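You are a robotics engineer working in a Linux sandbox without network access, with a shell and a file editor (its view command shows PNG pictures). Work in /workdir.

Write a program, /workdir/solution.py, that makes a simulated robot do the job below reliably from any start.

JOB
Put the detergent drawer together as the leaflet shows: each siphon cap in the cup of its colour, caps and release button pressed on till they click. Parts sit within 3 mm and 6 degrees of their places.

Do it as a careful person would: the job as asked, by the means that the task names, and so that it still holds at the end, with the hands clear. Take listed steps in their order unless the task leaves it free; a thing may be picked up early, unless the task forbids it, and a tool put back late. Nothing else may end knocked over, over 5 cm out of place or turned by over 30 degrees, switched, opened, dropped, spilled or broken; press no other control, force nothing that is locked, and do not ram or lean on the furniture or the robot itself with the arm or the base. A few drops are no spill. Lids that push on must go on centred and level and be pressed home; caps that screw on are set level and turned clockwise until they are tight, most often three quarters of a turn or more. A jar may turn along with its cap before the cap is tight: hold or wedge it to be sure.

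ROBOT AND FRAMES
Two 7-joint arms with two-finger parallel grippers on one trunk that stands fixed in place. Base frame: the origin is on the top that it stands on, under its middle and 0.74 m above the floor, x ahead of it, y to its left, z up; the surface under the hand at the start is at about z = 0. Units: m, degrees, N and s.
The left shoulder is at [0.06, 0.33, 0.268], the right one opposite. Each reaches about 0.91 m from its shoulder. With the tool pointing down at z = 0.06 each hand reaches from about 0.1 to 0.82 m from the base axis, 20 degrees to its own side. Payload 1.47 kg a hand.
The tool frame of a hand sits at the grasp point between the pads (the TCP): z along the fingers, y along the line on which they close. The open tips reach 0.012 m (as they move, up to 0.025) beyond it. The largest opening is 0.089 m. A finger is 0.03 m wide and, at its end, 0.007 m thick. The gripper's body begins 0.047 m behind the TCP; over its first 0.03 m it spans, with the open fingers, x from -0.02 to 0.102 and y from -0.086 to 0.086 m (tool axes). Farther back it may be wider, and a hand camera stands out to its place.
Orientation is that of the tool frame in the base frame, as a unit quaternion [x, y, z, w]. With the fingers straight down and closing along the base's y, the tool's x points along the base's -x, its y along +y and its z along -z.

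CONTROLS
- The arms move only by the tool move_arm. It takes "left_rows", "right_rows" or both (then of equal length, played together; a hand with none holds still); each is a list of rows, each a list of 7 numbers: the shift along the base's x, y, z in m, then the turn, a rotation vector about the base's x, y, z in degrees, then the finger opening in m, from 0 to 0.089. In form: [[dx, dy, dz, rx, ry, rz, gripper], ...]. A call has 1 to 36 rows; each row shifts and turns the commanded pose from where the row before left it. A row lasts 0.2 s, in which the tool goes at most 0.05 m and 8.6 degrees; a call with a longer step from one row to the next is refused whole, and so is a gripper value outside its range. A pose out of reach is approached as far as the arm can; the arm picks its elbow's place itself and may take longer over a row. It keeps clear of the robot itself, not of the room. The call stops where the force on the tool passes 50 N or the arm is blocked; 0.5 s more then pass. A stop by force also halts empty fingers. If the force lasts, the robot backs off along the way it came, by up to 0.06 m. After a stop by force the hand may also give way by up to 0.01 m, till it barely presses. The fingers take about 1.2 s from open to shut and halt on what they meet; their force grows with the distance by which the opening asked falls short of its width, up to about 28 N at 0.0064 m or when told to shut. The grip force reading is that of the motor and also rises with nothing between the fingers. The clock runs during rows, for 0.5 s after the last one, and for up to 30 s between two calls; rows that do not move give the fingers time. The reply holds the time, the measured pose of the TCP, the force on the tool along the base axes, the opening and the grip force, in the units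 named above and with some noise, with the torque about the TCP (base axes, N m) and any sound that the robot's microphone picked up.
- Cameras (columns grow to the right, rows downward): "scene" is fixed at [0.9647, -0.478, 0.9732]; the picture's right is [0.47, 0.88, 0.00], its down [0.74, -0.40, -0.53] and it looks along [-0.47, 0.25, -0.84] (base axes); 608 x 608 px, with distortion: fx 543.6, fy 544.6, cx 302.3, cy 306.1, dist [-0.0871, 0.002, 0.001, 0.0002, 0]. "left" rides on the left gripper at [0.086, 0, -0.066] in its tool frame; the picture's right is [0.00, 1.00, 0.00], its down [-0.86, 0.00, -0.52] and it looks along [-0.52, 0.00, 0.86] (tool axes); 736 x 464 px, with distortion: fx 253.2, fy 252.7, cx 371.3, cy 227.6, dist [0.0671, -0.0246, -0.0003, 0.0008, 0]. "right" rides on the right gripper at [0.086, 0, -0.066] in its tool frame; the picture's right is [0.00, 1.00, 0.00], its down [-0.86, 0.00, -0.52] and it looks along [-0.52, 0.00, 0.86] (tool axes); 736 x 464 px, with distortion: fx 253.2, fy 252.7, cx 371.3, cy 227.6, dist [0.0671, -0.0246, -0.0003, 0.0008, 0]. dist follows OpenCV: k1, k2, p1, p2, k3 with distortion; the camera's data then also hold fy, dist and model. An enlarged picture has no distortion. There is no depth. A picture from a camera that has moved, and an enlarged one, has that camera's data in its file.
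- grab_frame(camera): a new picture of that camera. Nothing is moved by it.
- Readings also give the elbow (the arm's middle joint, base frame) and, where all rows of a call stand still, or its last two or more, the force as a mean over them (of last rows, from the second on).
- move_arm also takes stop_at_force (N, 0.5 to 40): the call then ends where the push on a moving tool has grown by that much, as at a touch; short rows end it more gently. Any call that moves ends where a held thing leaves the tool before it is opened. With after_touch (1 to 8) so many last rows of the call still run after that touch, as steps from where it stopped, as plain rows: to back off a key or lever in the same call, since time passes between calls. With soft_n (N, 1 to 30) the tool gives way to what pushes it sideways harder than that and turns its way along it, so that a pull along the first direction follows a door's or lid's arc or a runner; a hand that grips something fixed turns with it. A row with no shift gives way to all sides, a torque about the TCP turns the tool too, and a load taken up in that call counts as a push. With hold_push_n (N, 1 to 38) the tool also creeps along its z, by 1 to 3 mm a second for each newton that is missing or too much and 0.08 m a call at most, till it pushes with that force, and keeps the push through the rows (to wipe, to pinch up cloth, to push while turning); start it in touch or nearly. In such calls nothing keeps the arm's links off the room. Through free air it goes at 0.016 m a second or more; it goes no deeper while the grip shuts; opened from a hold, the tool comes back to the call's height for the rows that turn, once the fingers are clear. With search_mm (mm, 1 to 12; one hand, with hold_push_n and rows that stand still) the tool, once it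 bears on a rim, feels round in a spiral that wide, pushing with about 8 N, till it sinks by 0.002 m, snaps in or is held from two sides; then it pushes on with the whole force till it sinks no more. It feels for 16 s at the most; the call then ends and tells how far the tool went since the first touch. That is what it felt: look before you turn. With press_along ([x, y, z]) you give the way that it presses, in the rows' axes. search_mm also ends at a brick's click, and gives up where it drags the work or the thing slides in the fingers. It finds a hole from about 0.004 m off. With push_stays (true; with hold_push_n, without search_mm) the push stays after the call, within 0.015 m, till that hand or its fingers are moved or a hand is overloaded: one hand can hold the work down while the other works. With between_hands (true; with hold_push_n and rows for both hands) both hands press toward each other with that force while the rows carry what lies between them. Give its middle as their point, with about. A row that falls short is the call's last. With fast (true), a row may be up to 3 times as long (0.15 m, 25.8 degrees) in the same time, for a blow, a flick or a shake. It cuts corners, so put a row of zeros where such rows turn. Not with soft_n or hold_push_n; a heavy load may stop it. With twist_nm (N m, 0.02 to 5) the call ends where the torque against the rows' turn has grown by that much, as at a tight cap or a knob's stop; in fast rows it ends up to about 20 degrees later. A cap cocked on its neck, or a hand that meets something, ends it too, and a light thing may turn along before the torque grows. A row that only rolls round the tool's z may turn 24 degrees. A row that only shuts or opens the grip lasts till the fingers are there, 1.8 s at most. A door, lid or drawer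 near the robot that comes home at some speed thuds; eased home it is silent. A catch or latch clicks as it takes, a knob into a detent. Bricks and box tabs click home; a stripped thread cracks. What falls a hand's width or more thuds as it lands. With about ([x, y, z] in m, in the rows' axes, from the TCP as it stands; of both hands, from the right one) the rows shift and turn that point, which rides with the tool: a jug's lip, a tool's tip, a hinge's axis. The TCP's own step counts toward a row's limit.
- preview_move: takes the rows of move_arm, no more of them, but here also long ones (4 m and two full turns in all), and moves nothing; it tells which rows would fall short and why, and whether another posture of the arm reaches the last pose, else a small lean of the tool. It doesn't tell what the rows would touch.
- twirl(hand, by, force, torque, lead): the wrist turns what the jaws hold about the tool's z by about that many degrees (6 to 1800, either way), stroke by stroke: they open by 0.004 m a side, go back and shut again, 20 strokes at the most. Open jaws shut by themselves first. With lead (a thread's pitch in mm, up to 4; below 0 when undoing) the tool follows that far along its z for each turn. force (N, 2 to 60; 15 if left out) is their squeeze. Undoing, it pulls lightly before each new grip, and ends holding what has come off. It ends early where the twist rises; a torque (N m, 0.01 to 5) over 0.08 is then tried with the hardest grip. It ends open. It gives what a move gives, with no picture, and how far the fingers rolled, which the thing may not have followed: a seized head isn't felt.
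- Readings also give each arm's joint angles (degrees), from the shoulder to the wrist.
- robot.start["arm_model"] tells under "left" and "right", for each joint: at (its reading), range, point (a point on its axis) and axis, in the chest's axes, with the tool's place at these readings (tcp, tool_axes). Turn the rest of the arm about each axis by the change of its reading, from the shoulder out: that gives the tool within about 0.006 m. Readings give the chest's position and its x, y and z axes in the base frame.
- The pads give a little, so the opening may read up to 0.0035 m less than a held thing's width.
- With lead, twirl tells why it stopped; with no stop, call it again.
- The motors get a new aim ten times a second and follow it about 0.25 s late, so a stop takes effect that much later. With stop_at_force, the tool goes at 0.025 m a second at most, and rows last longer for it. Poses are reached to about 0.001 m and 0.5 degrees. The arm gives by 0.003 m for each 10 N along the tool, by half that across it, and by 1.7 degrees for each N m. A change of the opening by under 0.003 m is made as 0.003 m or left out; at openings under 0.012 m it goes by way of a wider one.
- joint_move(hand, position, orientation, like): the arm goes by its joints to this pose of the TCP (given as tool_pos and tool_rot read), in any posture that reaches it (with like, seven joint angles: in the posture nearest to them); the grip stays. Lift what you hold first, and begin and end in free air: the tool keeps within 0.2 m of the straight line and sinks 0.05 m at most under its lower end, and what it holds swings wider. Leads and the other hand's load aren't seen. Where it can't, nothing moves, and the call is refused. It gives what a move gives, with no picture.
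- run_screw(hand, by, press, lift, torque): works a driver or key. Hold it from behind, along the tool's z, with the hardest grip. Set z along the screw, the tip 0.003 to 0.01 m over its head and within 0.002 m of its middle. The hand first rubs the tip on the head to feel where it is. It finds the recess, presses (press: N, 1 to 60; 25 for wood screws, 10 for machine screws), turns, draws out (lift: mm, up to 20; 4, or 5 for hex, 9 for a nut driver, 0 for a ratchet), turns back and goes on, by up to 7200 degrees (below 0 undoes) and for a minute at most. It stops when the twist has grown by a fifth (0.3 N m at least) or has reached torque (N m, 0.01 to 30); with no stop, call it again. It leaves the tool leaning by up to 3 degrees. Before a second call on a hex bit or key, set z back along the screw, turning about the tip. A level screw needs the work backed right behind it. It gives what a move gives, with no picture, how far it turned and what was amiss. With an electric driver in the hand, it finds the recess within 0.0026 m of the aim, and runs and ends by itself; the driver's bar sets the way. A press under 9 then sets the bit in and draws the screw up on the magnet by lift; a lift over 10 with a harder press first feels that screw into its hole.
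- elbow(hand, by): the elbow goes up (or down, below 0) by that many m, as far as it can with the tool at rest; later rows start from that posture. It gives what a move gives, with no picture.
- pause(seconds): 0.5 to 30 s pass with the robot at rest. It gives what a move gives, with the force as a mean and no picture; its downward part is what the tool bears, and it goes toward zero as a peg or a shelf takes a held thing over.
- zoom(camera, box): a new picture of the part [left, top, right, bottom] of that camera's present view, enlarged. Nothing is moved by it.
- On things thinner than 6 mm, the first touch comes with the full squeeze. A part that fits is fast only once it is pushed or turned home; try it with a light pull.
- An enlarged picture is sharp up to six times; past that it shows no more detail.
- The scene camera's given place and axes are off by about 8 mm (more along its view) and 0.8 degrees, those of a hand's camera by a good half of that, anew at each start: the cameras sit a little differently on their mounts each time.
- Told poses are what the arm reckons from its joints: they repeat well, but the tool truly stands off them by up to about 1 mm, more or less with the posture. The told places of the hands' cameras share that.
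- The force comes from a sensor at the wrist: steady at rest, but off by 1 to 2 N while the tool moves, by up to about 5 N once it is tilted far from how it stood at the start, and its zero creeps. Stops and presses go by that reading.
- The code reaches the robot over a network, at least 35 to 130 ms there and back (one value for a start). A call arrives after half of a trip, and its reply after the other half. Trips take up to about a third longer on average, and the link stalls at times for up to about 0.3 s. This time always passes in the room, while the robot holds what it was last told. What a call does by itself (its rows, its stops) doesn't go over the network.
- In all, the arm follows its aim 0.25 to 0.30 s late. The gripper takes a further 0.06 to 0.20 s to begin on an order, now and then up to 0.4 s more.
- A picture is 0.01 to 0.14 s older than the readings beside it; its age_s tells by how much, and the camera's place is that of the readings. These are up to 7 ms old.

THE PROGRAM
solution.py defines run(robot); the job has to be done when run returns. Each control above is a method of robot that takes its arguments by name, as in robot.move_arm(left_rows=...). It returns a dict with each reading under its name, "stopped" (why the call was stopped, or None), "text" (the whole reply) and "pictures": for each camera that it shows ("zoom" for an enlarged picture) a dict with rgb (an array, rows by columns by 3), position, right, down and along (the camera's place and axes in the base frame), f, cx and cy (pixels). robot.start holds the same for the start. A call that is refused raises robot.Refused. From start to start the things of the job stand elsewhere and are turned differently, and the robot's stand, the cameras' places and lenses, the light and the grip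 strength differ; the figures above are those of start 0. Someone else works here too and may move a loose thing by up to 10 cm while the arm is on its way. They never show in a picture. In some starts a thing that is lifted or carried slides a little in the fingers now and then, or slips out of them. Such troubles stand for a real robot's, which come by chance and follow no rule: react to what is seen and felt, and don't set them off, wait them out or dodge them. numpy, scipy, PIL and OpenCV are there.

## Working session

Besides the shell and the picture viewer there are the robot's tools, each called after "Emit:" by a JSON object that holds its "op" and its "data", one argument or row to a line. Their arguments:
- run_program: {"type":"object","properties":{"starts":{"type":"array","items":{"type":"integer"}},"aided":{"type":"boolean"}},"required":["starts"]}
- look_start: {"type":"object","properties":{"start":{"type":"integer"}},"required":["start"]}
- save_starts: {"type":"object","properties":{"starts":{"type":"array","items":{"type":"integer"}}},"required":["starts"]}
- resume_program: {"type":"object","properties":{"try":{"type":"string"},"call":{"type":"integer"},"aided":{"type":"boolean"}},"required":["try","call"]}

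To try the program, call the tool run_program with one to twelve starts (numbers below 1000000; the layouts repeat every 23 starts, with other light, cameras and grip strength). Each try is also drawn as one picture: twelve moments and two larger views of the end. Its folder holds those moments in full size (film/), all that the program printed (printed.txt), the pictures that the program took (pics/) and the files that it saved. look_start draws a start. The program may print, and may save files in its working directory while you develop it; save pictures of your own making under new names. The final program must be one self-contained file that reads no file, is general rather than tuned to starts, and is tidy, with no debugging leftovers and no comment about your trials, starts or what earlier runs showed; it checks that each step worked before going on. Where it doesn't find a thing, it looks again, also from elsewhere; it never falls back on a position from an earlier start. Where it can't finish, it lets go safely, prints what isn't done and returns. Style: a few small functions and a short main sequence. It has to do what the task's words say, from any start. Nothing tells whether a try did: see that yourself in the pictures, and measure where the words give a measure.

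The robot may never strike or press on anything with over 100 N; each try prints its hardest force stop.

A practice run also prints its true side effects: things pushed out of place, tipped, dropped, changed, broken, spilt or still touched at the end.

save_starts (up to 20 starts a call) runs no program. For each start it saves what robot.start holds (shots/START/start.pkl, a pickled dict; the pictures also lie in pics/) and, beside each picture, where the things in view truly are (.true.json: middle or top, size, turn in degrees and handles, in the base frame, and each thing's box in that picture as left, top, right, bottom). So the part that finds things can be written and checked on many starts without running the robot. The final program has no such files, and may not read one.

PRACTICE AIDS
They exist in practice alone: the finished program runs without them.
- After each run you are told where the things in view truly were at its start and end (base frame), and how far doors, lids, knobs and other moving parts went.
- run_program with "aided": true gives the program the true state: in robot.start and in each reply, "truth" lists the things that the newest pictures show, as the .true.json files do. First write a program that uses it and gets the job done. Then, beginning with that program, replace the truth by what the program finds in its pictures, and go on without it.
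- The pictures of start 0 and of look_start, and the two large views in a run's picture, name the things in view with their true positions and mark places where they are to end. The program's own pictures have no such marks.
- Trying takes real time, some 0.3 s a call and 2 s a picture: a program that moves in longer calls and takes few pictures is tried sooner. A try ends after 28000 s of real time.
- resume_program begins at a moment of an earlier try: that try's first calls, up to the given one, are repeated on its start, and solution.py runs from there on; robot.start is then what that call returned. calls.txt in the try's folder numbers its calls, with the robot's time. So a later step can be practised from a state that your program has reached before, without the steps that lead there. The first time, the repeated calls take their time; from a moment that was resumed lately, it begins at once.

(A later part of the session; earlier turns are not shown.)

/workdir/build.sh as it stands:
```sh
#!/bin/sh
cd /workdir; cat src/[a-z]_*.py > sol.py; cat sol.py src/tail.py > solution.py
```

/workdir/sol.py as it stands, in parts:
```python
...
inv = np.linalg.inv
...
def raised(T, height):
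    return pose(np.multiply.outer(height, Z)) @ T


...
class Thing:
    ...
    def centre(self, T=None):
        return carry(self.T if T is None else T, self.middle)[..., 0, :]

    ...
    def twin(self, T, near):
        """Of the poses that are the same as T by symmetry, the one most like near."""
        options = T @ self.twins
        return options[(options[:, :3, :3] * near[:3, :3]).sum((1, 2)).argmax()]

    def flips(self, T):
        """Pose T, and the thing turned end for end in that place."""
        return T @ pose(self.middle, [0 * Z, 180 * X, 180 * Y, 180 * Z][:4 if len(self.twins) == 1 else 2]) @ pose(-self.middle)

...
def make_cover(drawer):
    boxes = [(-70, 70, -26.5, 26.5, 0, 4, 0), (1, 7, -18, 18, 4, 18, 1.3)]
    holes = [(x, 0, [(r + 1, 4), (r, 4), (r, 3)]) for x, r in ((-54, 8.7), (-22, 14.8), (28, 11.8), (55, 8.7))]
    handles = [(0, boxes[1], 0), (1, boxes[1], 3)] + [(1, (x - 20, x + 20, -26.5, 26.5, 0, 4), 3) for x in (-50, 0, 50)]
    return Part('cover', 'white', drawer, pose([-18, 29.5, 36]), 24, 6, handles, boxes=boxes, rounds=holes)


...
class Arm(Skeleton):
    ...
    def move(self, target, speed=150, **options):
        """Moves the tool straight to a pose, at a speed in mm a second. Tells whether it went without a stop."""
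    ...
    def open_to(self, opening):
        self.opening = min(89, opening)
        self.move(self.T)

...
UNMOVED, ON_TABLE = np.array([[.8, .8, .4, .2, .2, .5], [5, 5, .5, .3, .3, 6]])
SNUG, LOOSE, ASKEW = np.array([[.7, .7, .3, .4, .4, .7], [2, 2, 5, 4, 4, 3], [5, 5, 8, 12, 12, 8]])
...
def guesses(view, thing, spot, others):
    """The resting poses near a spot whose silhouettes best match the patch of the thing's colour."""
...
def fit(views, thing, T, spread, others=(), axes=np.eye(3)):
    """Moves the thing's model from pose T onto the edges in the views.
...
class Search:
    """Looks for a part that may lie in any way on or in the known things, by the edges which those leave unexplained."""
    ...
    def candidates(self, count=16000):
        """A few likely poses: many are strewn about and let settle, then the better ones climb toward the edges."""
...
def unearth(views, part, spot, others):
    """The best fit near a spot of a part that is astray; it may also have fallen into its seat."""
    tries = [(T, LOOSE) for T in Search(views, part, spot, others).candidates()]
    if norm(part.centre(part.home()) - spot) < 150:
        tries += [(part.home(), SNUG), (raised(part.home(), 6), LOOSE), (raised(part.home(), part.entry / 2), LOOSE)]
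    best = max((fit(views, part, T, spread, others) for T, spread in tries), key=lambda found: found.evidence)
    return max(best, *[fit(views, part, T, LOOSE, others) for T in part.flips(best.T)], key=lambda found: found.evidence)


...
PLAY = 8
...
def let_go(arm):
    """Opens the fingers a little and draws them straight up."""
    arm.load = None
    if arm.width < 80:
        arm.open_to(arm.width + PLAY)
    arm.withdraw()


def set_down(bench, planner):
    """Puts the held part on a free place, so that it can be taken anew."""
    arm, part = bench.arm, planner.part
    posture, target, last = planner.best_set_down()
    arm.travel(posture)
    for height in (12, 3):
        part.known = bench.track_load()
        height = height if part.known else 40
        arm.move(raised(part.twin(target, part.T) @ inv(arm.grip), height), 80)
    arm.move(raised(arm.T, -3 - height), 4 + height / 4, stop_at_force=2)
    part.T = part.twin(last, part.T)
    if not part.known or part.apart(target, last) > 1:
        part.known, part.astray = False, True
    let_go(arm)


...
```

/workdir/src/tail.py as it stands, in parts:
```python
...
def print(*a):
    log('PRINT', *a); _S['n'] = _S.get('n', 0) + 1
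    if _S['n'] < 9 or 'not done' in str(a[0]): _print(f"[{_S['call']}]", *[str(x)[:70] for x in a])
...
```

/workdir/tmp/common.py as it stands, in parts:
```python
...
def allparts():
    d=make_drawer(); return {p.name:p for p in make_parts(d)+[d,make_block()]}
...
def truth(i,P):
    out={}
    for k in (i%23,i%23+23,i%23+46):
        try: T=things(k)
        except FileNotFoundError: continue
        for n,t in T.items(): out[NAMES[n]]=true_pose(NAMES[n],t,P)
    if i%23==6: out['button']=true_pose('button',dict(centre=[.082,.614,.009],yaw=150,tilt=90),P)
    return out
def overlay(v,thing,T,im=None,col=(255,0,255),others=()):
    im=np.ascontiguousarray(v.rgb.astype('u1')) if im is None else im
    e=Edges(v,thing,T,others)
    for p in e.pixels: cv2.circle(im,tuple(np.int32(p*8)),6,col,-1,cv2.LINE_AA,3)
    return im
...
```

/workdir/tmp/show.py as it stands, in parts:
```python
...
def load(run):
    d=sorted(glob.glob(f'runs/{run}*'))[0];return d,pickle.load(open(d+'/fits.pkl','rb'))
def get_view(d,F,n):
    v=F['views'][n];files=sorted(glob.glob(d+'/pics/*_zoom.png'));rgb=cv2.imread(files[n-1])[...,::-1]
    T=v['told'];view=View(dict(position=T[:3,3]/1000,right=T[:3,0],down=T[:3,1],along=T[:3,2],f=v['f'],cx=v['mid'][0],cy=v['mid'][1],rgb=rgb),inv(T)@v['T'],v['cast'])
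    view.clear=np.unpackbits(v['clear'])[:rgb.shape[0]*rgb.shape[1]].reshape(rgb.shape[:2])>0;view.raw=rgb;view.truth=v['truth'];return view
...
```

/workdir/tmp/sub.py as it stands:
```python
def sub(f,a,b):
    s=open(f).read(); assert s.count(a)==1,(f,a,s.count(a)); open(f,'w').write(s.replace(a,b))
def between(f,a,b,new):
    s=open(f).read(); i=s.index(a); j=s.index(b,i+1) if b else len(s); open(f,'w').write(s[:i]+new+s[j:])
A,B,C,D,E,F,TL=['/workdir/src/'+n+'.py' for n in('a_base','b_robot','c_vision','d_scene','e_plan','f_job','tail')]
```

```bash
cd /workdir && cat > tmp/e.py <<'EOF'
from sub import *
sub(F,"    if arm.width < 80:\n        arm.open_to(arm.width + PLAY)","    if arm.opening < 80:\n        arm.open_to(arm.width + PLAY)")
sub(A,"[(r + 1, 4), (r, 4), (r, 3)]","[(r + 1, 4), (r, 4), (r, 0), (r + 1, 0)]")
sub(C,"""    tries = [(T, LOOSE) for T in Search(views, part, spot, others).candidates()]
""","""    tries = [(T, LOOSE) for T in Search(views, part, spot, others).candidates()]
    tries += [(T, ON_TABLE) for T in guesses(views[-1], part, spot, others)[:6]]
""")
sub(F,"""        arm.move(raised(part.twin(target, part.T) @ inv(arm.grip), height), 80)
""","""        if not arm.move(raised(part.twin(target, part.T) @ inv(arm.grip), height), 80, stop_at_force=8):
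            break
""")
EOF
python3 tmp/e.py; ./build.sh; cat tmp/common.py; cat > tmp/dig.py <<'EOF'
from show import *
import time
name=sys.argv[2] if len(sys.argv)>2 else None
for run in sys.argv[1].split(','):
    d,F=load(run);P=allparts()
    for k,g in enumerate(F['digs']):
        if name and g['name'] not in name.split(','): continue
        if len(sys.argv)>3 and k not in eval(sys.argv[3]): continue
        views=[get_view(d,F,n) for n in g['pics']]
        for n,T in g['others'].items(): P[n].T=T
        P['drawer'].riders=[P[r] for r in g['riders']]
        part=P[g['name']];part.T=np.eye(4)
        t0=time.time();out=unearth(views,part,g['spot'],[P[n] for n in g['others']])
        t=next((v.truth[part.name] for v in views if part.name in v.truth),None)
        old=g.get('out')
        s=f"{run} {k} {part.name} pics{g['pics']} old q{old[1]:.2f} e{old[2]:.0f} z{old[0][:3,2].round(2)} | new q{out.quality:.2f} e{out.evidence:.0f} z{out.T[:3,2].round(2)} c{part.centre(out.T).round()} {time.time()-t0:.0f}s"
        if t: s+=f" ERR{(part.centre(out.T)-1000*np.array(t['centre'])).round(1)} tilt{t['tilt']} true tilt{np.degrees(np.arccos(out.T[2,2])):.0f}"
        print(s,flush=True)
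EOF
python3 - <<'EOF'
import pickle,glob,collections
for d in sorted(glob.glob('/workdir/runs/028*')):
    F=pickle.load(open(d+'/fits.pkl','rb')); print(d,[(k,g['name']) for k,g in enumerate(F['digs'])])
EOF
```

```text
import sys,pickle,glob,time,os; sys.path[:0]=['/workdir','/workdir/tmp']
import sol
from sol import *; from layouts import things; from mont import mont
np.set_printoptions(precision=2,suppress=True,linewidth=200)
NAMES={'detergent drawer':'drawer','drawer divider':'divider','liquid flap':'flap','softener cup':'blue cup','bleach cup':'green cup','cup cover':'cover','drawer front':'front','blue siphon cap':'blue cap','green siphon cap':'green cap','release button':'button','leaflet':'leaflet','slotted block':'block'}
def allparts():
    d=make_drawer(); return {p.name:p for p in make_parts(d)+[d,make_block()]}
def true_pose(n,t,P):
    c=np.array(t['centre'])*1000;R=pose(turn=t['yaw']*Z)
    if n=='leaflet': return pose(c*[1,1,0])@R@pose(-98*Y)
    if n=='flap': R=R@pose(turn=90*Z)
    if t['tilt']>45: R=R@pose(turn=180*Z)@pose(turn=90*Y)
    return pose(c)@R@pose(-P[n].middle)
def truth(i,P):
    out={}
    for k in (i%23,i%23+23,i%23+46):
        try: T=things(k)
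        except FileNotFoundError: continue
        for n,t in T.items(): out[NAMES[n]]=true_pose(NAMES[n],t,P)
    if i%23==6: out['button']=true_pose('button',dict(centre=[.082,.614,.009],yaw=150,tilt=90),P)
    return out
def overlay(v,thing,T,im=None,col=(255,0,255),others=()):
    im=np.ascontiguousarray(v.rgb.astype('u1')) if im is None else im
    e=Edges(v,thing,T,others)
    for p in e.pixels: cv2.circle(im,tuple(np.int32(p*8)),6,col,-1,cv2.LINE_AA,3)
    return im
def robot_screens(read,cam=None):
    out=[];ball=unit(np.vstack([CORNERS,np.eye(3),-np.eye(3)]))*1.2
    B=[b for r,p in MAST for b in beads(r,p)]
    for h in('left','right'):
        sk=Skeleton(h);F=sk.frames(read[h+'_joint angles']);B+=list(np.c_[sk.balls(F)[0],sk.radii])
        out+=[carry(F[0,8],corners(b[None]+[[0,0,0],[3,3,3]])) for b in hand_boxes(89,89)[:None if h!=cam else -4]]
    return out+[np.array(b[:3])+(b[3]+6)*ball for b in B]
def survey(f):
    P=pickle.load(open(f,'rb'));V=[]
    for p in P: v=View(p,np.eye(4),0);v.leave_out(robot_screens(p['read'],p['cam']));v.cam=p['cam'];v.pic=p;V.append(v)
    for c in('left','right','scene'):
        k=colour_cast([v for v in V if v.cam==c])
        for v in V:
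            if v.cam==c: v.cast=k
    return V
FILES=[f for f in sorted(glob.glob('runs/0[01]*/pics.pkl')) if f[5:8] in('009','010')]
COL={'table':(120,80,40),'white':(255,255,255),'blue':(0,0,255),'green':(0,200,0),'red':(255,0,0),'orange':(255,140,0)}
def classes(v):
    im=np.zeros(v.rgb.shape,'u1')
    for c,k in COL.items(): im[v.shows(c)>.5]=k
    im[~v.clear]=im[~v.clear]//3+np.array([60,0,60],'u1');return im
/workdir/runs/028_start138 [(0, 'divider'), (1, 'flap'), (2, 'cover'), (3, 'cover'), (4, 'cover'), (5, 'cover'), (6, 'cover'), (7, 'cover'), (8, 'cover'), (9, 'cover'), (10, 'cover'), (11, 'cover'), (12, 'cover'), (13, 'cover'), (14, 'cover'), (15, 'cover'), (16, 'cover'), (17, 'cover'), (18, 'front'), (19, 'front')]
/workdir/runs/028_start139 [(0, 'divider'), (1, 'flap'), (2, 'cover'), (3, 'cover'), (4, 'cover'), (5, 'cover'), (6, 'cover'), (7, 'cover'), (8, 'cover'), (9, 'cover'), (10, 'cover'), (11, 'cover'), (12, 'cover'), (13, 'cover'), (14, 'cover'), (15, 'cover'), (16, 'cover'), (17, 'cover'), (18, 'front')]
/workdir/runs/028_start145 [(0, 'divider'), (1, 'flap'), (2, 'green cap'), (3, 'green cap'), (4, 'cover'), (5, 'cover'), (6, 'cover'), (7, 'cover'), (8, 'cover'), (9, 'cover'), (10, 'cover'), (11, 'cover'), (12, 'cover'), (13, 'cover'), (14, 'cover'), (15, 'cover'), (16, 'cover'), (17, 'cover'), (18, 'cover'), (19, 'cover'), (20, 'front'), (21, 'front'), (22, 'front'), (23, 'front'), (24, 'front'), (25, 'front'), (26, 'front'), (27, 'front'), (28, 'front'), (29, 'front'), (30, 'front'), (31, 'front'), (32, 'front'), (33, 'front'), (34, 'front'), (35, 'front'), (36, 'front'), (37, 'front'), (38, 'front')]
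/workdir/runs/028_start155 [(0, 'divider'), (1, 'flap'), (2, 'cover'), (3, 'cover'), (4, 'cover'), (5, 'cover'), (6, 'cover'), (7, 'cover'), (8, 'cover'), (9, 'cover'), (10, 'cover'), (11, 'cover'), (12, 'cover'), (13, 'cover'), (14, 'cover'), (15, 'cover'), (16, 'cover'), (17, 'cover'), (18, 'front'), (19, 'front'), (20, 'front'), (21, 'front'), (22, 'front'), (23, 'front'), (24, 'front'), (25, 'front'), (26, 'front'), (27, 'front'), (28, 'front'), (29, 'front'), (30, 'front'), (31, 'front'), (32, 'front'), (33, 'front'), (34, 'front'), (35, 'front'), (36, 'front'), (37, 'front'), (38, 'front'), (39, 'front'), (40, 'front'), (41, 'front'), (42, 'front')]
```

```bash
cd /workdir && (python3 tmp/dig.py 028_start138,028_start139 cover "[2,3,5,9,14]" > tmp/o1.txt 2>&1 & python3 tmp/dig.py 028_start145,028_start155 cover "[4,5,7,9,14]" > tmp/o2.txt 2>&1; wait; cat tmp/o1.txt tmp/o2.txt)
```

```text
028_start138 2 cover pics[131, 132, 133] old q0.75 e1103 z[-0.16 -0.1   0.98] | new q0.82 e1362 z[ 0.17  0.1  -0.98] c[324. -25.   9.] 19s ERR[-2.6 -1.4  0. ] tilt169 true tilt169
028_start138 3 cover pics[136, 137, 138] old q0.80 e1262 z[-0.17 -0.1   0.98] | new q0.89 e1556 z[ 0.17  0.1  -0.98] c[324. -25.   9.] 20s ERR[-2.7 -1.3  0.5] tilt169 true tilt169
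028_start138 5 cover pics[146, 147, 148] old q0.76 e1101 z[-0.16 -0.1   0.98] | new q0.85 e1387 z[ 0.16  0.1  -0.98] c[325. -25.   9.] 21s ERR[-2.5 -1.3 -0. ] tilt169 true tilt169
028_start138 9 cover pics[166, 167, 168] old q0.76 e1133 z[-0.16 -0.1   0.98] | new q0.85 e1419 z[ 0.17  0.1  -0.98] c[325. -25.   9.] 16s ERR[-2.3 -1.3  0.1] tilt169 true tilt169
028_start138 14 cover pics[191, 192, 193] old q0.77 e1139 z[-0.16 -0.1   0.98] | new q0.85 e1427 z[ 0.17  0.1  -0.98] c[324. -25.   9.] 18s ERR[-2.6 -1.3 -0.1] tilt169 true tilt169
028_start139 2 cover pics[162, 163, 164] old q0.80 e1390 z[-0.01 -0.01  1.  ] | new q0.89 e1624 z[ 0.01  0.02 -1.  ] c[452. 591.   9.] 18s ERR[-0.  -0.7  0.4] tilt180 true tilt179
028_start139 3 cover pics[167, 168, 169] old q0.78 e1244 z[-0.   -0.01  1.  ] | new q0.87 e1455 z[ 0.    0.01 -1.  ] c[452. 591.  10.] 21s ERR[ 0.1 -0.5  0.8] tilt180 true tilt179
028_start139 5 cover pics[177, 178, 179] old q0.80 e1294 z[ 0.1  -0.17  0.98] | new q0.89 e1574 z[-0.1   0.17 -0.98] c[453. 591.   9.] 17s ERR[-0.2 -0.5  0.2] tilt169 true tilt169
028_start139 9 cover pics[197, 198, 199] old q0.81 e1310 z[ 0.1  -0.17  0.98] | new q0.89 e1601 z[-0.1   0.17 -0.98] c[453. 591.   9.] 19s ERR[-0.3 -0.4  0.1] tilt169 true tilt169
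028_start139 14 cover pics[222, 223, 224] old q0.77 e1158 z[ 0.09 -0.17  0.98] | new q0.87 e1481 z[-0.1   0.17 -0.98] c[453. 590.   9.] 19s ERR[-0.2 -0.6 -0. ] tilt169 true tilt169
028_start145 4 cover pics[152, 153, 154] old q0.81 e1382 z[ 0.11 -0.16  0.98] | new q0.31 e-747 z[-0.51  0.84 -0.2 ] c[335. 279.  28.] 21s ERR[-55.2  21.7  19. ] tilt169 true tilt102
028_start145 5 cover pics[157, 158, 159] old q0.82 e1363 z[ 0.1  -0.16  0.98] | new q0.31 e-706 z[0.   1.   0.06] c[354. 191.  29.] 21s ERR[-36.5 -66.5  20.5] tilt169 true tilt86
028_start145 7 cover pics[167, 168, 169] old q0.83 e1415 z[ 0.1  -0.16  0.98] | new q0.48 e-25 z[ 0.68  0.39 -0.63] c[259. 135.  35.] 20s ERR[-131.3 -121.9   26. ] tilt169 true tilt129
028_start145 9 cover pics[177, 178, 179] old q0.81 e1344 z[ 0.11 -0.16  0.98] | new q0.29 e-760 z[-0.   -1.   -0.07] c[358. 177.  29.] 19s ERR[-32.3 -79.6  20.3] tilt169 true tilt94
028_start145 14 cover pics[202, 203, 204] old q0.82 e1378 z[ 0.1  -0.16  0.98] | new q0.28 e-838 z[0.   1.   0.05] c[345. 192.  28.] 19s ERR[-45.2 -65.5  19.2] tilt169 true tilt87
028_start155 4 cover pics[139, 140, 141] old q0.75 e1093 z[0.1  0.16 0.98] | new q0.43 e-280 z[ 0.7  -0.71 -0.07] c[343.  76.  25.] 20s ERR[106.9  -8.5  15.9] tilt169 true tilt94
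028_start155 5 cover pics[144, 145, 146] old q0.75 e1103 z[0.1  0.16 0.98] | new q0.29 e-843 z[-0.65  0.64 -0.42] c[284. 131.  23.] 21s ERR[48.1 45.6 13.9] tilt169 true tilt115
028_start155 7 cover pics[154, 155, 156] old q0.75 e1108 z[0.1  0.16 0.98] | new q0.40 e-366 z[-0.85  0.52 -0.  ] c[283.  28.  27.] 16s ERR[ 46.9 -57.1  17.9] tilt169 true tilt90
028_start155 9 cover pics[164, 165, 166] old q0.76 e1132 z[0.11 0.16 0.98] | new q0.25 e-863 z[-0.02 -0.94 -0.33] c[202.  86.  33.] 20s ERR[-34.4   0.9  24.2] tilt169 true tilt109
028_start155 14 cover pics[189, 190, 191] old q0.75 e1103 z[0.1  0.17 0.98] | new q0.58 e350 z[ 0.09  0.16 -0.98] c[240.  91.   9.] 17s ERR[4.3 5.9 0.5] tilt169 true tilt169
```

```bash
cd /workdir && ls runs/028_start145/pics | tail -3; ls runs/028_start145/pics | wc -l; sed -i "s|sorted(glob.glob(d+'/pics/\*_zoom.png'))|sorted(glob.glob(d+'/pics/*_zoom.png'),key=lambda f:int(f.split('/')[-1].split('_')[0]))|g" tmp/show.py; (python3 tmp/dig.py 028_start145 "cover,green cap" "[2,3,4,5,7,9,14]" > tmp/o1.txt 2>&1 & python3 tmp/dig.py 028_start155 cover,front "[4,5,7,9,14,18,19,20,21]" > tmp/o2.txt 2>&1; wait; cat tmp/o1.txt tmp/o2.txt)
```

```text
997_zoom.png
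999_zoom.json
999_zoom.png
672
028_start145 2 green cap pics[118, 119, 120] old q0.24 e-67 z[ 0.86 -0.22  0.46] | new q1.00 e44 z[-0.35  0.43  0.83] c[418. 344.  24.] 17s ERR[-12.8  -6.9  16. ] tilt90 true tilt34
028_start145 3 green cap pics[124, 125, 126] old q0.92 e383 z[-0.27 -0.96 -0.  ] | new q0.92 e383 z[-0.27 -0.96 -0.  ] c[430. 352.   8.] 15s ERR[-0.6  1.3 -0. ] tilt90 true tilt90
028_start145 4 cover pics[152, 153, 154] old q0.81 e1382 z[ 0.11 -0.16  0.98] | new q0.92 e1758 z[-0.1   0.16 -0.98] c[390. 258.   9.] 19s ERR[-0.3  0.5  0.1] tilt169 true tilt169
028_start145 5 cover pics[157, 158, 159] old q0.82 e1363 z[ 0.1  -0.16  0.98] | new q0.91 e1670 z[-0.1   0.16 -0.98] c[390. 257.   9.] 20s ERR[-0.4  0.4  0.1] tilt169 true tilt169
028_start145 7 cover pics[167, 168, 169] old q0.83 e1415 z[ 0.1  -0.16  0.98] | new q0.93 e1711 z[-0.1   0.16 -0.98] c[390. 257.   9.] 19s ERR[-0.4  0.3  0.1] tilt169 true tilt169
028_start145 9 cover pics[177, 178, 179] old q0.81 e1344 z[ 0.11 -0.16  0.98] | new q0.92 e1678 z[-0.1   0.16 -0.98] c[390. 257.   9.] 20s ERR[-0.4  0.4  0.3] tilt169 true tilt169
028_start145 14 cover pics[202, 203, 204] old q0.82 e1378 z[ 0.1  -0.16  0.98] | new q0.92 e1694 z[-0.1   0.17 -0.98] c[390. 257.   9.] 19s ERR[-0.4  0.4  0. ] tilt169 true tilt169
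028_start155 4 cover pics[139, 140, 141] old q0.75 e1093 z[0.1  0.16 0.98] | new q0.85 e1429 z[-0.11 -0.16 -0.98] c[237.  87.   9.] 17s ERR[1.4 1.8 0.1] tilt169 true tilt169
028_start155 5 cover pics[144, 145, 146] old q0.75 e1103 z[0.1  0.16 0.98] | new q0.84 e1415 z[-0.11 -0.16 -0.98] c[237.  87.   9.] 16s ERR[1.3 1.7 0.1] tilt169 true tilt169
028_start155 7 cover pics[154, 155, 156] old q0.75 e1108 z[0.1  0.16 0.98] | new q0.84 e1425 z[-0.11 -0.16 -0.98] c[237.  87.   9.] 20s ERR[1.4 1.6 0.2] tilt169 true tilt169
028_start155 9 cover pics[164, 165, 166] old q0.76 e1132 z[0.11 0.16 0.98] | new q0.83 e1389 z[-0.11 -0.16 -0.98] c[237.  87.   9.] 20s ERR[ 1.3  1.6 -0. ] tilt169 true tilt169
028_start155 14 cover pics[189, 190, 191] old q0.75 e1103 z[0.1  0.17 0.98] | new q0.85 e1420 z[-0.11 -0.16 -0.98] c[237.  87.   9.] 21s ERR[1.3 1.6 0.1] tilt169 true tilt169
028_start155 18 front pics[240, 241, 242] old q0.80 e959 z[ 0.46  0.87 -0.18] | new q0.79 e940 z[ 0.45  0.85 -0.28] c[260. 160.  17.] 21s ERR[2.  2.6 1. ] tilt101 true tilt106
028_start155 19 front pics[274, 275, 276] old q0.56 e195 z[-0.83  0.5  -0.24] | new q0.54 e123 z[-0.83  0.55 -0.06] c[230.  90.  14.] 16s ERR[152.   74.1   4.4] tilt80 true tilt94
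028_start155 20 front pics[278, 279, 280] old q0.53 e100 z[ 0.78 -0.57 -0.25] | new q0.53 e94 z[ 0.78 -0.57 -0.25] c[234.  87.  13.] 14s ERR[155.9  71.4   2.5] tilt80 true tilt104
028_start155 21 front pics[284, 285, 286] old q0.53 e94 z[-0.83  0.56 -0.01] | new q0.49 e-28 z[-0.78  0.58  0.23] c[234.  87.  12.] 13s ERR[156.   71.2   2. ] tilt80 true tilt76
```

```bash
cd /workdir && cat > tmp/dig2.py <<'EOF'
from show import *
d,F=load(sys.argv[1]);P=allparts();g=F['digs'][int(sys.argv[2])]
views=[get_view(d,F,n) for n in g['pics']]
for n,T in g['others'].items(): P[n].T=T
P['drawer'].riders=[P[r] for r in g['riders']]
part=P[g['name']];part.T=np.eye(4);others=[P[n] for n in g['others']]
out=unearth(views,part,g['spot'],others);print(out)
for T in part.flips(out.T):
    f=fit(views,part,T,LOOSE,others);print(f.quality,f.evidence,part.centre(f.T),f.T[:3,0],f.T[:3,2])
print([v.truth.get(part.name) for v in views][0])
ims=[overlay(v,part,out.T,np.ascontiguousarray(v.raw.copy()),others=others) for v in views]+[views[0].raw]
cv2.imwrite('tmp/v.png',np.vstack([np.hstack(ims[:2]),np.hstack(ims[2:])])[...,::-1])
EOF
python3 tmp/dig2.py 028_start138 3
```

```text
Fit(T=array([[  0.85,   0.5 ,   0.17, 322.83],
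       [  0.49,  -0.87,   0.1 , -26.18],
       [  0.19,  -0.  ,  -0.98,  18.3 ],
       [  0.  ,   0.  ,   0.  ,   1.  ]]), quality=np.float64(0.8872953422825597), evidence=np.float64(1564.0553930643505))
0.8822524928887477 1539.5511074055303 [324.29 -25.28   9.69] [0.85 0.49 0.19] [ 0.16  0.1  -0.98]
0.7943632981930092 1320.0143125185136 [322.   -26.67  23.4 ] [0.85 0.49 0.19] [-0.16 -0.1   0.98]
0.6567275543674431 700.7333155178264 [322.17 -26.53  23.31] [-0.85 -0.49 -0.19] [-0.16 -0.1   0.98]
0.7179598375185723 876.0638304710466 [324.46 -25.19   9.6 ] [-0.85 -0.49 -0.19] [ 0.16  0.1  -0.98]
{'name': 'cup cover', 'centre': [0.327, -0.024, 0.009], 'size': [0.14, 0.053, 0.018], 'yaw': 31.0, 'tilt': 169, 'foot_top_z': [-0.014, 0.031]}
```

View /workdir/tmp/v.png

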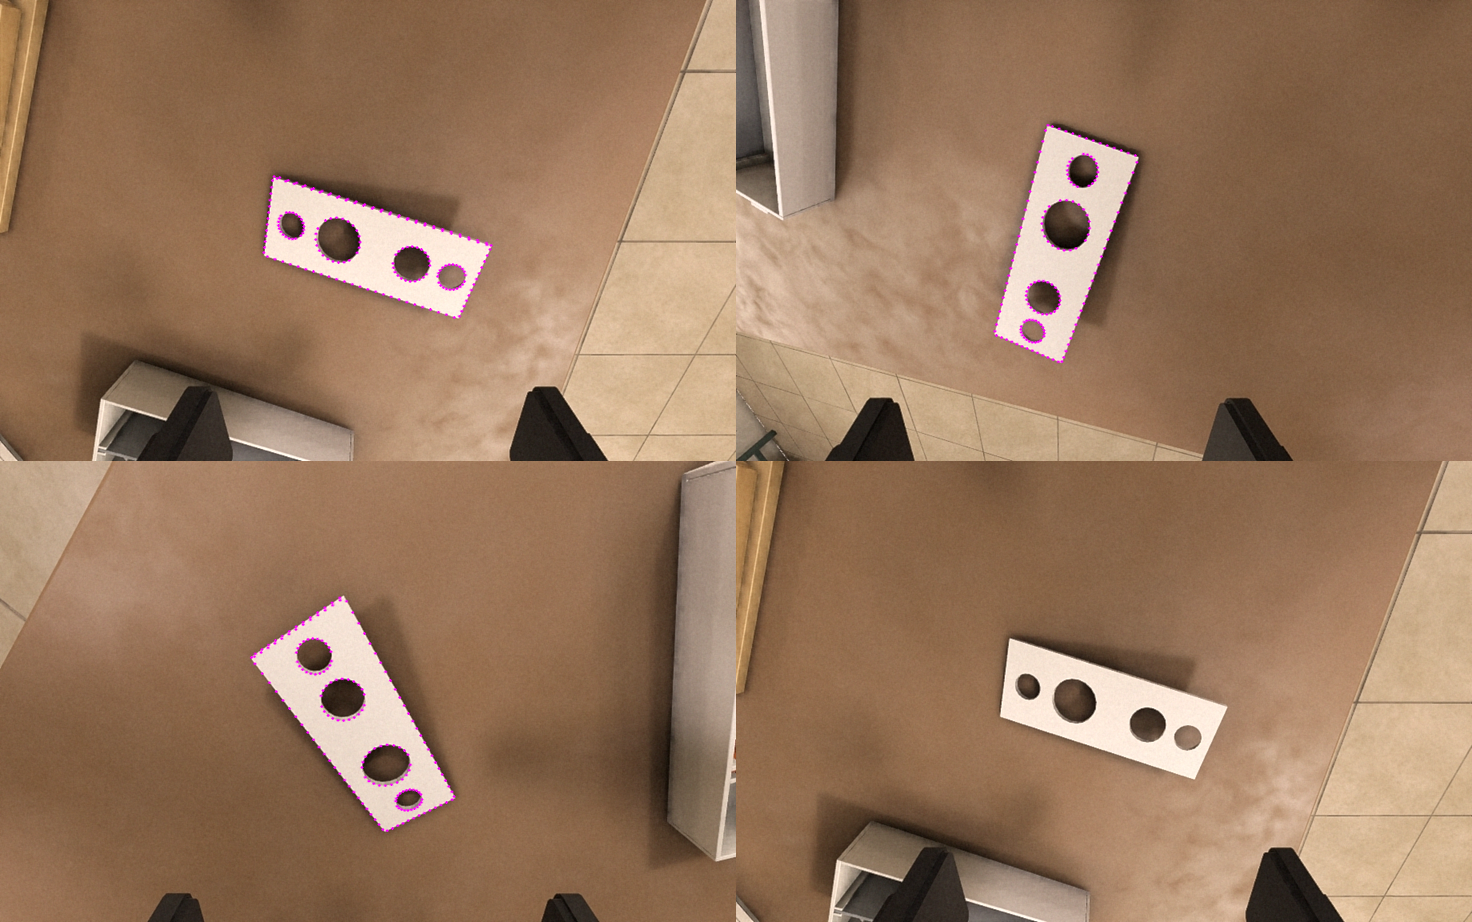

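```bash
cd /workdir && cat > tmp/drops.txt <<'EOF'
dict(seed=1,p=.25,parts=['blue cup','green cup','blue cap','green cap','button'],phases=['lift','way','over','aside','mouth'],mess={'cover':[[.19,0,-.98],[0,.85,-.52]],'front':[[0,0,-1],[-1,0,0],[.99,0,.16]]})
EOF
./build.sh
```

```text
(no output)
```

Emit:
{"op": "run_program", "data": {
  "starts": [138,139,145,155],
  "aided": true
}}

```text
start 138: the program ran to its end; ended at 1123 s after 642 calls; force stops 0; side effects: none; picture: runs/029_start138/film.png
truly, at the start (base frame, m): detergent drawer middle [0.374, -0.256, 0.023], turned -160.0 degrees; drawer divider middle [0.076, -0.129, 0.036], turned 101.0 degrees; liquid flap middle [0.119, -0.121, 0.035], turned -169.0 degrees; softener cup middle [0.229, -0.048, 0.016], turned -107.0 degrees; bleach cup middle [0.269, 0.113, 0.016], turned -151.0 degrees; cup cover middle [0.686, -0.34, 0.009], turned 152.0 degrees; drawer front middle [0.659, -0.594, 0.029], turned 128.0 degrees; blue siphon cap middle [0.637, -0.44, 0.008], turned 111.0 degrees; green siphon cap middle [0.226, -0.346, 0.008], turned -61.0 degrees; release button middle [0.459, -0.484, 0.009], turned -163.0 degrees; leaflet middle [0.249, -0.566, 0.133], turned 139.0 degrees; slotted block middle [0.098, -0.125, 0.01], turned 101.0 degrees
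truly, at the end (base frame, m): detergent drawer middle [0.379, -0.256, 0.023], turned -160.0 degrees; drawer divider middle [0.376, -0.257, 0.032], turned 20.0 degrees; liquid flap middle [0.328, -0.243, 0.031], turned -160.0 degrees; softener cup middle [0.432, -0.269, 0.02], turned -160.0 degrees; bleach cup middle [0.364, -0.294, 0.02], turned -160.0 degrees; cup cover middle [0.404, -0.279, 0.045], turned -160.0 degrees; drawer front middle [0.483, -0.219, 0.03], turned -160.0 degrees; blue siphon cap middle [0.454, -0.261, 0.03], turned -98.0 degrees; green siphon cap middle [0.351, -0.298, 0.03], turned 74.0 degrees; release button middle [0.315, -0.312, 0.039], turned 28.0 degrees; leaflet middle [0.249, -0.566, 0.133], turned 139.0 degrees; slotted block middle [0.097, -0.125, 0.01], turned 101.0 degrees
[100] blue cup: it has slipped out of the fingers
[114] blue cup: it is not where it was
[190] blue cap: it has slipped out of the fingers
[207] blue cap: it has slipped out of the fingers
[443] button: it has slipped out of the fingers
clock 1122.4 calls 642 pics 214 cpu 278 wall 3861

start 139: the program ran to its end; ended at 990 s after 588 calls; force stops 0; side effects: none; picture: runs/029_start139/film.png
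truly, at the start (base frame, m): detergent drawer middle [0.331, 0.354, 0.023], turned 135.0 degrees; drawer divider middle [0.25, 0.097, 0.036], turned -133.0 degrees; liquid flap middle [0.218, 0.127, 0.035], turned -43.0 degrees; softener cup middle [0.276, -0.012, 0.016], turned 54.0 degrees; bleach cup middle [0.407, 0.178, 0.016], turned -135.0 degrees; cup cover middle [0.467, 0.538, 0.009], turned 42.0 degrees; drawer front middle [0.539, 0.44, 0.029], turned -46.0 degrees; blue siphon cap middle [0.292, 0.221, 0.008], turned 167.0 degrees; green siphon cap middle [0.032, 0.16, 0.008], turned 82.0 degrees; release button middle [0.438, 0.234, 0.009], turned -33.0 degrees; leaflet middle [0.633, 0.183, 0.133], turned -132.0 degrees; slotted block middle [0.234, 0.112, 0.01], turned -133.0 degrees
truly, at the end (base frame, m): detergent drawer middle [0.333, 0.352, 0.023], turned 134.0 degrees; drawer divider middle [0.33, 0.354, 0.032], turned -46.0 degrees; liquid flap middle [0.323, 0.404, 0.031], turned 134.0 degrees; softener cup middle [0.343, 0.3, 0.02], turned 134.0 degrees; bleach cup middle [0.293, 0.351, 0.02], turned 134.0 degrees; cup cover middle [0.322, 0.321, 0.045], turned 134.0 degrees; drawer front middle [0.41, 0.273, 0.03], turned 134.0 degrees; blue siphon cap middle [0.36, 0.282, 0.03], turned -43.0 degrees; green siphon cap middle [0.284, 0.36, 0.03], turned -40.0 degrees; release button middle [0.255, 0.387, 0.039], turned -151.0 degrees; leaflet middle [0.633, 0.183, 0.133], turned -132.0 degrees; slotted block middle [0.233, 0.113, 0.01], turned -133.0 degrees
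[233] green cap: it has slipped out of the fingers
clock 988.8 calls 588 pics 199 cpu 235 wall 3526

start 145: the program ran to its end; ended at 1194 s after 716 calls; force stops 0; side effects: none; picture: runs/029_start145/film.png
truly, at the start (base frame, m): detergent drawer middle [0.274, 0.41, 0.023], turned 22.0 degrees; drawer divider middle [0.249, 0.085, 0.036], turned -107.0 degrees; liquid flap middle [0.207, 0.097, 0.035], turned -17.0 degrees; softener cup middle [0.076, 0.137, 0.016], turned 27.0 degrees; bleach cup middle [0.377, 0.303, 0.016], turned 132.0 degrees; cup cover middle [0.51, 0.346, 0.009], turned 53.0 degrees; drawer front middle [0.523, 0.518, 0.029], turned 94.0 degrees; blue siphon cap middle [0.407, 0.188, 0.008], turned 113.0 degrees; green siphon cap middle [0.191, 0.207, 0.008], turned 101.0 degrees; release button middle [0.43, 0.391, 0.009], turned -149.0 degrees; leaflet middle [0.549, 0.098, 0.133], turned -136.0 degrees; slotted block middle [0.228, 0.091, 0.01], turned -107.0 degrees
truly, at the end (base frame, m): detergent drawer middle [0.278, 0.413, 0.023], turned 21.0 degrees; drawer divider middle [0.282, 0.414, 0.032], turned 21.0 degrees; liquid flap middle [0.329, 0.401, 0.031], turned 21.0 degrees; softener cup middle [0.226, 0.424, 0.02], turned 21.0 degrees; bleach cup middle [0.293, 0.45, 0.02], turned 21.0 degrees; cup cover middle [0.255, 0.435, 0.045], turned 21.0 degrees; drawer front middle [0.175, 0.374, 0.03], turned 21.0 degrees; blue siphon cap middle [0.204, 0.415, 0.03], turned -35.0 degrees; green siphon cap middle [0.305, 0.455, 0.03], turned 8.0 degrees; release button middle [0.341, 0.47, 0.039], turned 160.0 degrees; slotted block middle [0.227, 0.091, 0.01], turned -107.0 degrees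; leaflet middle [0.549, 0.098, 0.133], turned -136.0 degrees
[543] front: stopped in row 8 (left hand): the held thing left the tool; the
[565] front: it has slipped out of the fingers
[614] front: it has slipped out of the fingers
clock 1193.3 calls 716 pics 227 cpu 278 wall 4270

start 155: the program ran to its end; ended at 1074 s after 605 calls; force stops 0; side effects: none; picture: runs/029_start155/film.png
truly, at the start (base frame, m): detergent drawer middle [0.275, -0.452, 0.023], turned -106.0 degrees; drawer divider middle [0.559, -0.517, 0.036], turned -41.0 degrees; liquid flap middle [0.53, -0.55, 0.035], turned 49.0 degrees; softener cup middle [0.709, -0.654, 0.016], turned -34.0 degrees; bleach cup middle [0.442, -0.325, 0.016], turned 106.0 degrees; cup cover middle [0.188, -0.014, 0.009], turned -40.0 degrees; drawer front middle [0.356, -0.149, 0.029], turned 46.0 degrees; blue siphon cap middle [0.379, -0.271, 0.008], turned -105.0 degrees; green siphon cap middle [0.468, -0.609, 0.008], turned 43.0 degrees; release button middle [0.198, -0.279, 0.009], turned 154.0 degrees; leaflet middle [0.583, -0.163, 0.133], turned -51.0 degrees
truly, at the end (base frame, m): detergent drawer middle [0.278, -0.455, 0.023], turned -106.0 degrees; drawer divider middle [0.277, -0.458, 0.032], turned -106.0 degrees; liquid flap middle [0.238, -0.489, 0.031], turned 74.0 degrees; softener cup middle [0.319, -0.421, 0.02], turned -107.0 degrees; bleach cup middle [0.299, -0.49, 0.02], turned -106.0 degrees; cup cover middle [0.31, -0.45, 0.045], turned -106.0 degrees; drawer front middle [0.309, -0.349, 0.03], turned -106.0 degrees; blue siphon cap middle [0.326, -0.398, 0.03], turned -7.0 degrees; green siphon cap middle [0.295, -0.502, 0.03], turned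 -4.0 degrees; release button middle [0.285, -0.54, 0.039], turned -75.0 degrees; slotted block middle [0.543, -0.532, 0.01], turned -40.0 degrees; leaflet middle [0.583, -0.163, 0.133], turned -51.0 degrees
[109] blue cup: it has slipped out of the fingers
[152] green cup: it has slipped out of the fingers
[236] blue cap: it has slipped out of the fingers
[549] front: it is not where it was
clock 1073.8 calls 605 pics 203 cpu 276 wall 3759
```

```bash
cd /workdir; ls runs/029_start145 | grep -v state_; cat runs/029_start145/printed.txt | head; tail -3 runs/029_start145/calls.txt | cut -c1-300; for s in 138 139 145 155; do echo == $s; grep -E "MESS|PRINT|SET_DOWN|FIT_PART|UNEARTH|DROP" runs/029_start$s/log.txt | awk '/FIT_PART cover|MESS cover/{f=1} f' | cut -c1-190; done
```

```text
calls.txt
film
film.png
fits.pkl
log.txt
pics
printed.txt
solution.py
[543] front: stopped in row 8 (left hand): the held thing left the tool; the
[565] front: it has slipped out of the fingers
[614] front: it has slipped out of the fingers
clock 1193.3 calls 716 pics 227 cpu 278 wall 4270
705 1193.3 s move_arm
706 1193.3 s zoom
707 1193.9 s zoom
== 138
[ 334   569 1950] FIT_PART cover
[ 334   569 1953] MESS cover [ 0.2  0.  -1. ]
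[ 344   587 2009] SET_DOWN
[ 366   630 2154] SET_DOWN
[ 377   652 2243] MESSED
[ 383   665 2302]    UNEARTH [129, 130, 131] cpu16 cover q0.86 e1468 c[300.6 -51.5   9. ] yaw30.0 z[0.17, 0.1, -0.98] ERR[-2.4 -1.5 -0. ] yaw30.0 tilt169
[ 393   696 2394] SET_DOWN
[ 408   725 2512]    UNEARTH [137, 138, 139] cpu17 cover q0.93 e1902 c[281.1 -36.6   9.6] yaw-27.9 z[0.0, 0.0, 1.0] ERR[-1.9 -1.6  0.6] yaw-27.0 tilt0
[ 431   769 2661] FIT_PART button
[ 441   785 2708] DROP button lift
[ 443   788 2716] PRINT button: it has slipped out of the fingers
[ 451   802 2772]    UNEARTH [153, 154, 155] cpu13 button q0.97 e264 c[ 552.8 -538.2   13.7] yaw78.0 z[-0.0, 0.0, 1.0] ERR[-3.2 -2.2  0.7] yaw114.0 tilt0
[ 483   860 2980] FIT_PART front
[ 483   860 2984] MESS front [ 0  0 -1]
[ 493   879 3042] SET_DOWN
[ 517   921 3185] SET_DOWN
[ 538   952 3288] SET_DOWN
[ 559   984 3391] SET_DOWN
[ 580  1012 3491] SET_DOWN
[ 589  1027 3541] MESSED
[ 595  1038 3588]    UNEARTH [195, 196, 197] cpu14 front q0.99 e2051 c[200.9  74.5  10.2] yaw1.4 z[-0.98, -0.0, 0.18] ERR[-2.1 -1.5  0.2] yaw1.0 tilt80
[ 604  1063 3654] SET_DOWN
== 139
[ 309   487 1735] FIT_PART cover
[ 309   487 1738] MESS cover [ 0.   0.8 -0.5]
[ 319   503 1791] SET_DOWN
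[ 340   537 1927] SET_DOWN
[ 349   552 1983] MESSED
[ 355   564 2039]    UNEARTH [126, 127, 128] cpu17 cover q0.87 e1472 c[440.2 564.3   9. ] yaw60.4 z[0.1, 0.17, -0.98] ERR[ 0.2 -0.7 -0. ] yaw60.0 tilt169
[ 365   598 2128] SET_DOWN
[ 381   630 2258]    UNEARTH [134, 135, 136] cpu15 cover q0.95 e1975 c[436.8 576.5   9.3] yaw-23.1 z[-0.0, 0.0, 1.0] ERR[-0.2 -0.5  0.3] yaw-23.0 tilt0
[ 404   673 2411] FIT_PART button
[ 413   689 2463] SET_DOWN
[ 432   724 2596] SET_DOWN
[ 479   801 2891] FIT_PART front
[ 479   801 2895] MESS front [-1  0  0]
[ 507   848 3033] SET_DOWN
[ 516   863 3089] MESSED
[ 522   875 3139]    UNEARTH [176, 177, 178] cpu15 front q0.91 e1250 c[500.5 499.7  13.9] yaw148.4 z[0.85, -0.5, -0.13] ERR[ 0.5 -0.3  0.9] yaw150.0 tilt90
[ 532   902 3205] SET_DOWN
[ 551   929 3298] SET_DOWN
== 145
[ 291   433 1570] FIT_PART cover
[ 291   433 1574] MESS cover [ 0.   0.8 -0.5]
[ 310   464 1692]    UNEARTH [110, 111, 112] cpu16 cover q0.96 e2045 c[474.1 383.4   9.7] yaw80.6 z[-0.01, 0.0, 1.0] ERR[-0.9  0.4  0.7] yaw80.0 tilt0
[ 319   490 1764] SET_DOWN
[ 338   522 1881] SET_DOWN
[ 362   563 2040] SET_DOWN
[ 380   590 2152]    UNEARTH [129, 130, 131] cpu17 cover q0.93 e1919 c[ 242.4 -149.2    9.5] yaw179.7 z[0.0, 0.0, 1.0] ERR[-0.6  1.8  0.5] yaw179.0 tilt0
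[ 390   620 2227] SET_DOWN
[ 400   640 2310] MESSED
[ 406   649 2359]    UNEARTH [137, 138, 139] cpu15 cover q0.85 e1481 c[ 204.4 -185.2    9. ] yaw120.6 z[-0.1, 0.17, -0.98] ERR[-0.6  0.8  0. ] yaw120.0 tilt169
[ 417   683 2457] SET_DOWN
[ 434   710 2580]    UNEARTH [145, 146, 147] cpu16 cover q0.92 e1832 c[ 226.5 -150.1    9.1] yaw-180.0 z[0.0, 0.0, 1.0] ERR[-0.5  0.9  0.1] yaw180.0 tilt0
[ 459   762 2756] FIT_PART button
[ 469   779 2806] SET_DOWN
[ 510   846 3057] FIT_PART front
[ 510   846 3061] MESS front [-1  0  0]
[ 519   863 3111] SET_DOWN
[ 528   881 3177] MESSED
[ 534   891 3220]    UNEARTH [178, 179, 180] cpu11 front q0.89 e1292 c[500.6 550.5  12.7] yaw-167.4 z[0.51, 0.86, -0.0] ERR[-0.4  0.5 -0.3] yaw-121.0 tilt90
[ 543   914 3281] PRINT front: stopped in row 8 (left hand): the held thing left the tool; the commanded pose is now the measured one
[ 553   930 3337]    UNEARTH [183, 184, 185] cpu11 front q0.89 e1279 c[515.7 572.5  12.6] yaw-127.8 z[0.55, 0.83, -0.06] ERR[-0.3  1.5 -0.4] yaw-124.0 tilt90
[ 562   952 3392] SET_DOWN
[ 565   958 3415] PRINT front: it has slipped out of the fingers
[ 574   971 3467]    UNEARTH [190, 191, 192] cpu14 front q0.89 e1244 c[490.4 528.4  12.5] yaw-176.4 z[0.49, 0.87, -0.0] ERR[ 0.4  0.4 -0.5] yaw-120.0 tilt90
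[ 584   998 3537] SET_DOWN
[ 614  1041 3690] PRINT front: it has slipped out of the fingers
[ 624  1057 3744]    UNEARTH [201, 202, 203] cpu12 front q0.94 e1812 c[576.9 461.2  10.8] yaw-98.1 z[0.16, 0.97, 0.19] ERR[-0.1  1.2  0.8] yaw-99.0 tilt80
[ 633  1080 3802] SET_DOWN
== 155
[ 302   506 1725] FIT_PART cover
[ 302   506 1728] MESS cover [ 0.   0.8 -0.5]
[ 313   528 1805] SET_DOWN
[ 337   568 1958] SET_DOWN
[ 352   596 2077]    UNEARTH [122, 123, 124] cpu16 cover q0.90 e1808 c[250.1  82.3   9.4] yaw90.4 z[0.0, -0.0, 1.0] ERR[1.1 1.3 0.4] yaw90.0 tilt0
[ 362   624 2150] SET_DOWN
[ 382   657 2273] SET_DOWN
[ 391   672 2331] MESSED
[ 397   684 2385]    UNEARTH [135, 136, 137] cpu16 cover q0.86 e1502 c[285.4  85.4   9.2] yaw-119.5 z[-0.09, -0.17, -0.98] ERR[1.4 1.4 0.2] yaw-120.0 tilt169
[ 407   717 2472] SET_DOWN
[ 424   747 2606]    UNEARTH [143, 144, 145] cpu16 cover q0.84 e1523 c[266.   88.7   9.5] yaw-60.9 z[-0.0, -0.0, 1.0] ERR[1.  1.7 0.5] yaw-61.0 tilt0
[ 448   796 2773] FIT_PART button
[ 457   810 2819] SET_DOWN
[ 500   878 3102] FIT_PART front
[ 500   878 3106] MESS front [1.  0.  0.2]
[ 509   894 3153] SET_DOWN
[ 528   926 3256] SET_DOWN
[ 538   947 3328] MESSED
[ 544   956 3369]    UNEARTH [181, 182, 183] cpu11 front q0.96 e1952 c[274.6  75.   10.6] yaw-59.2 z[-0.5, 0.85, 0.18] ERR[1.6 2.  0.6] yaw-60.0 tilt80
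[ 549   973 3409] PRINT front: it is not where it was
[ 558   988 3461]    UNEARTH [186, 187, 188] cpu13 front q0.94 e1817 c[274.7  75.   10.6] yaw-59.9 z[-0.5, 0.85, 0.18] ERR[1.7 2.  0.6] yaw-60.0 tilt80
[ 567  1012 3522] SET_DOWN
```

```bash
cd /workdir && mv tmp/drops.txt tmp/drops_old.txt; ./build.sh; ls tmp/resume.py 2>/dev/null; rm -rf src_bak_029; cp -r src src_bak_029
```

```text
(no output)
```

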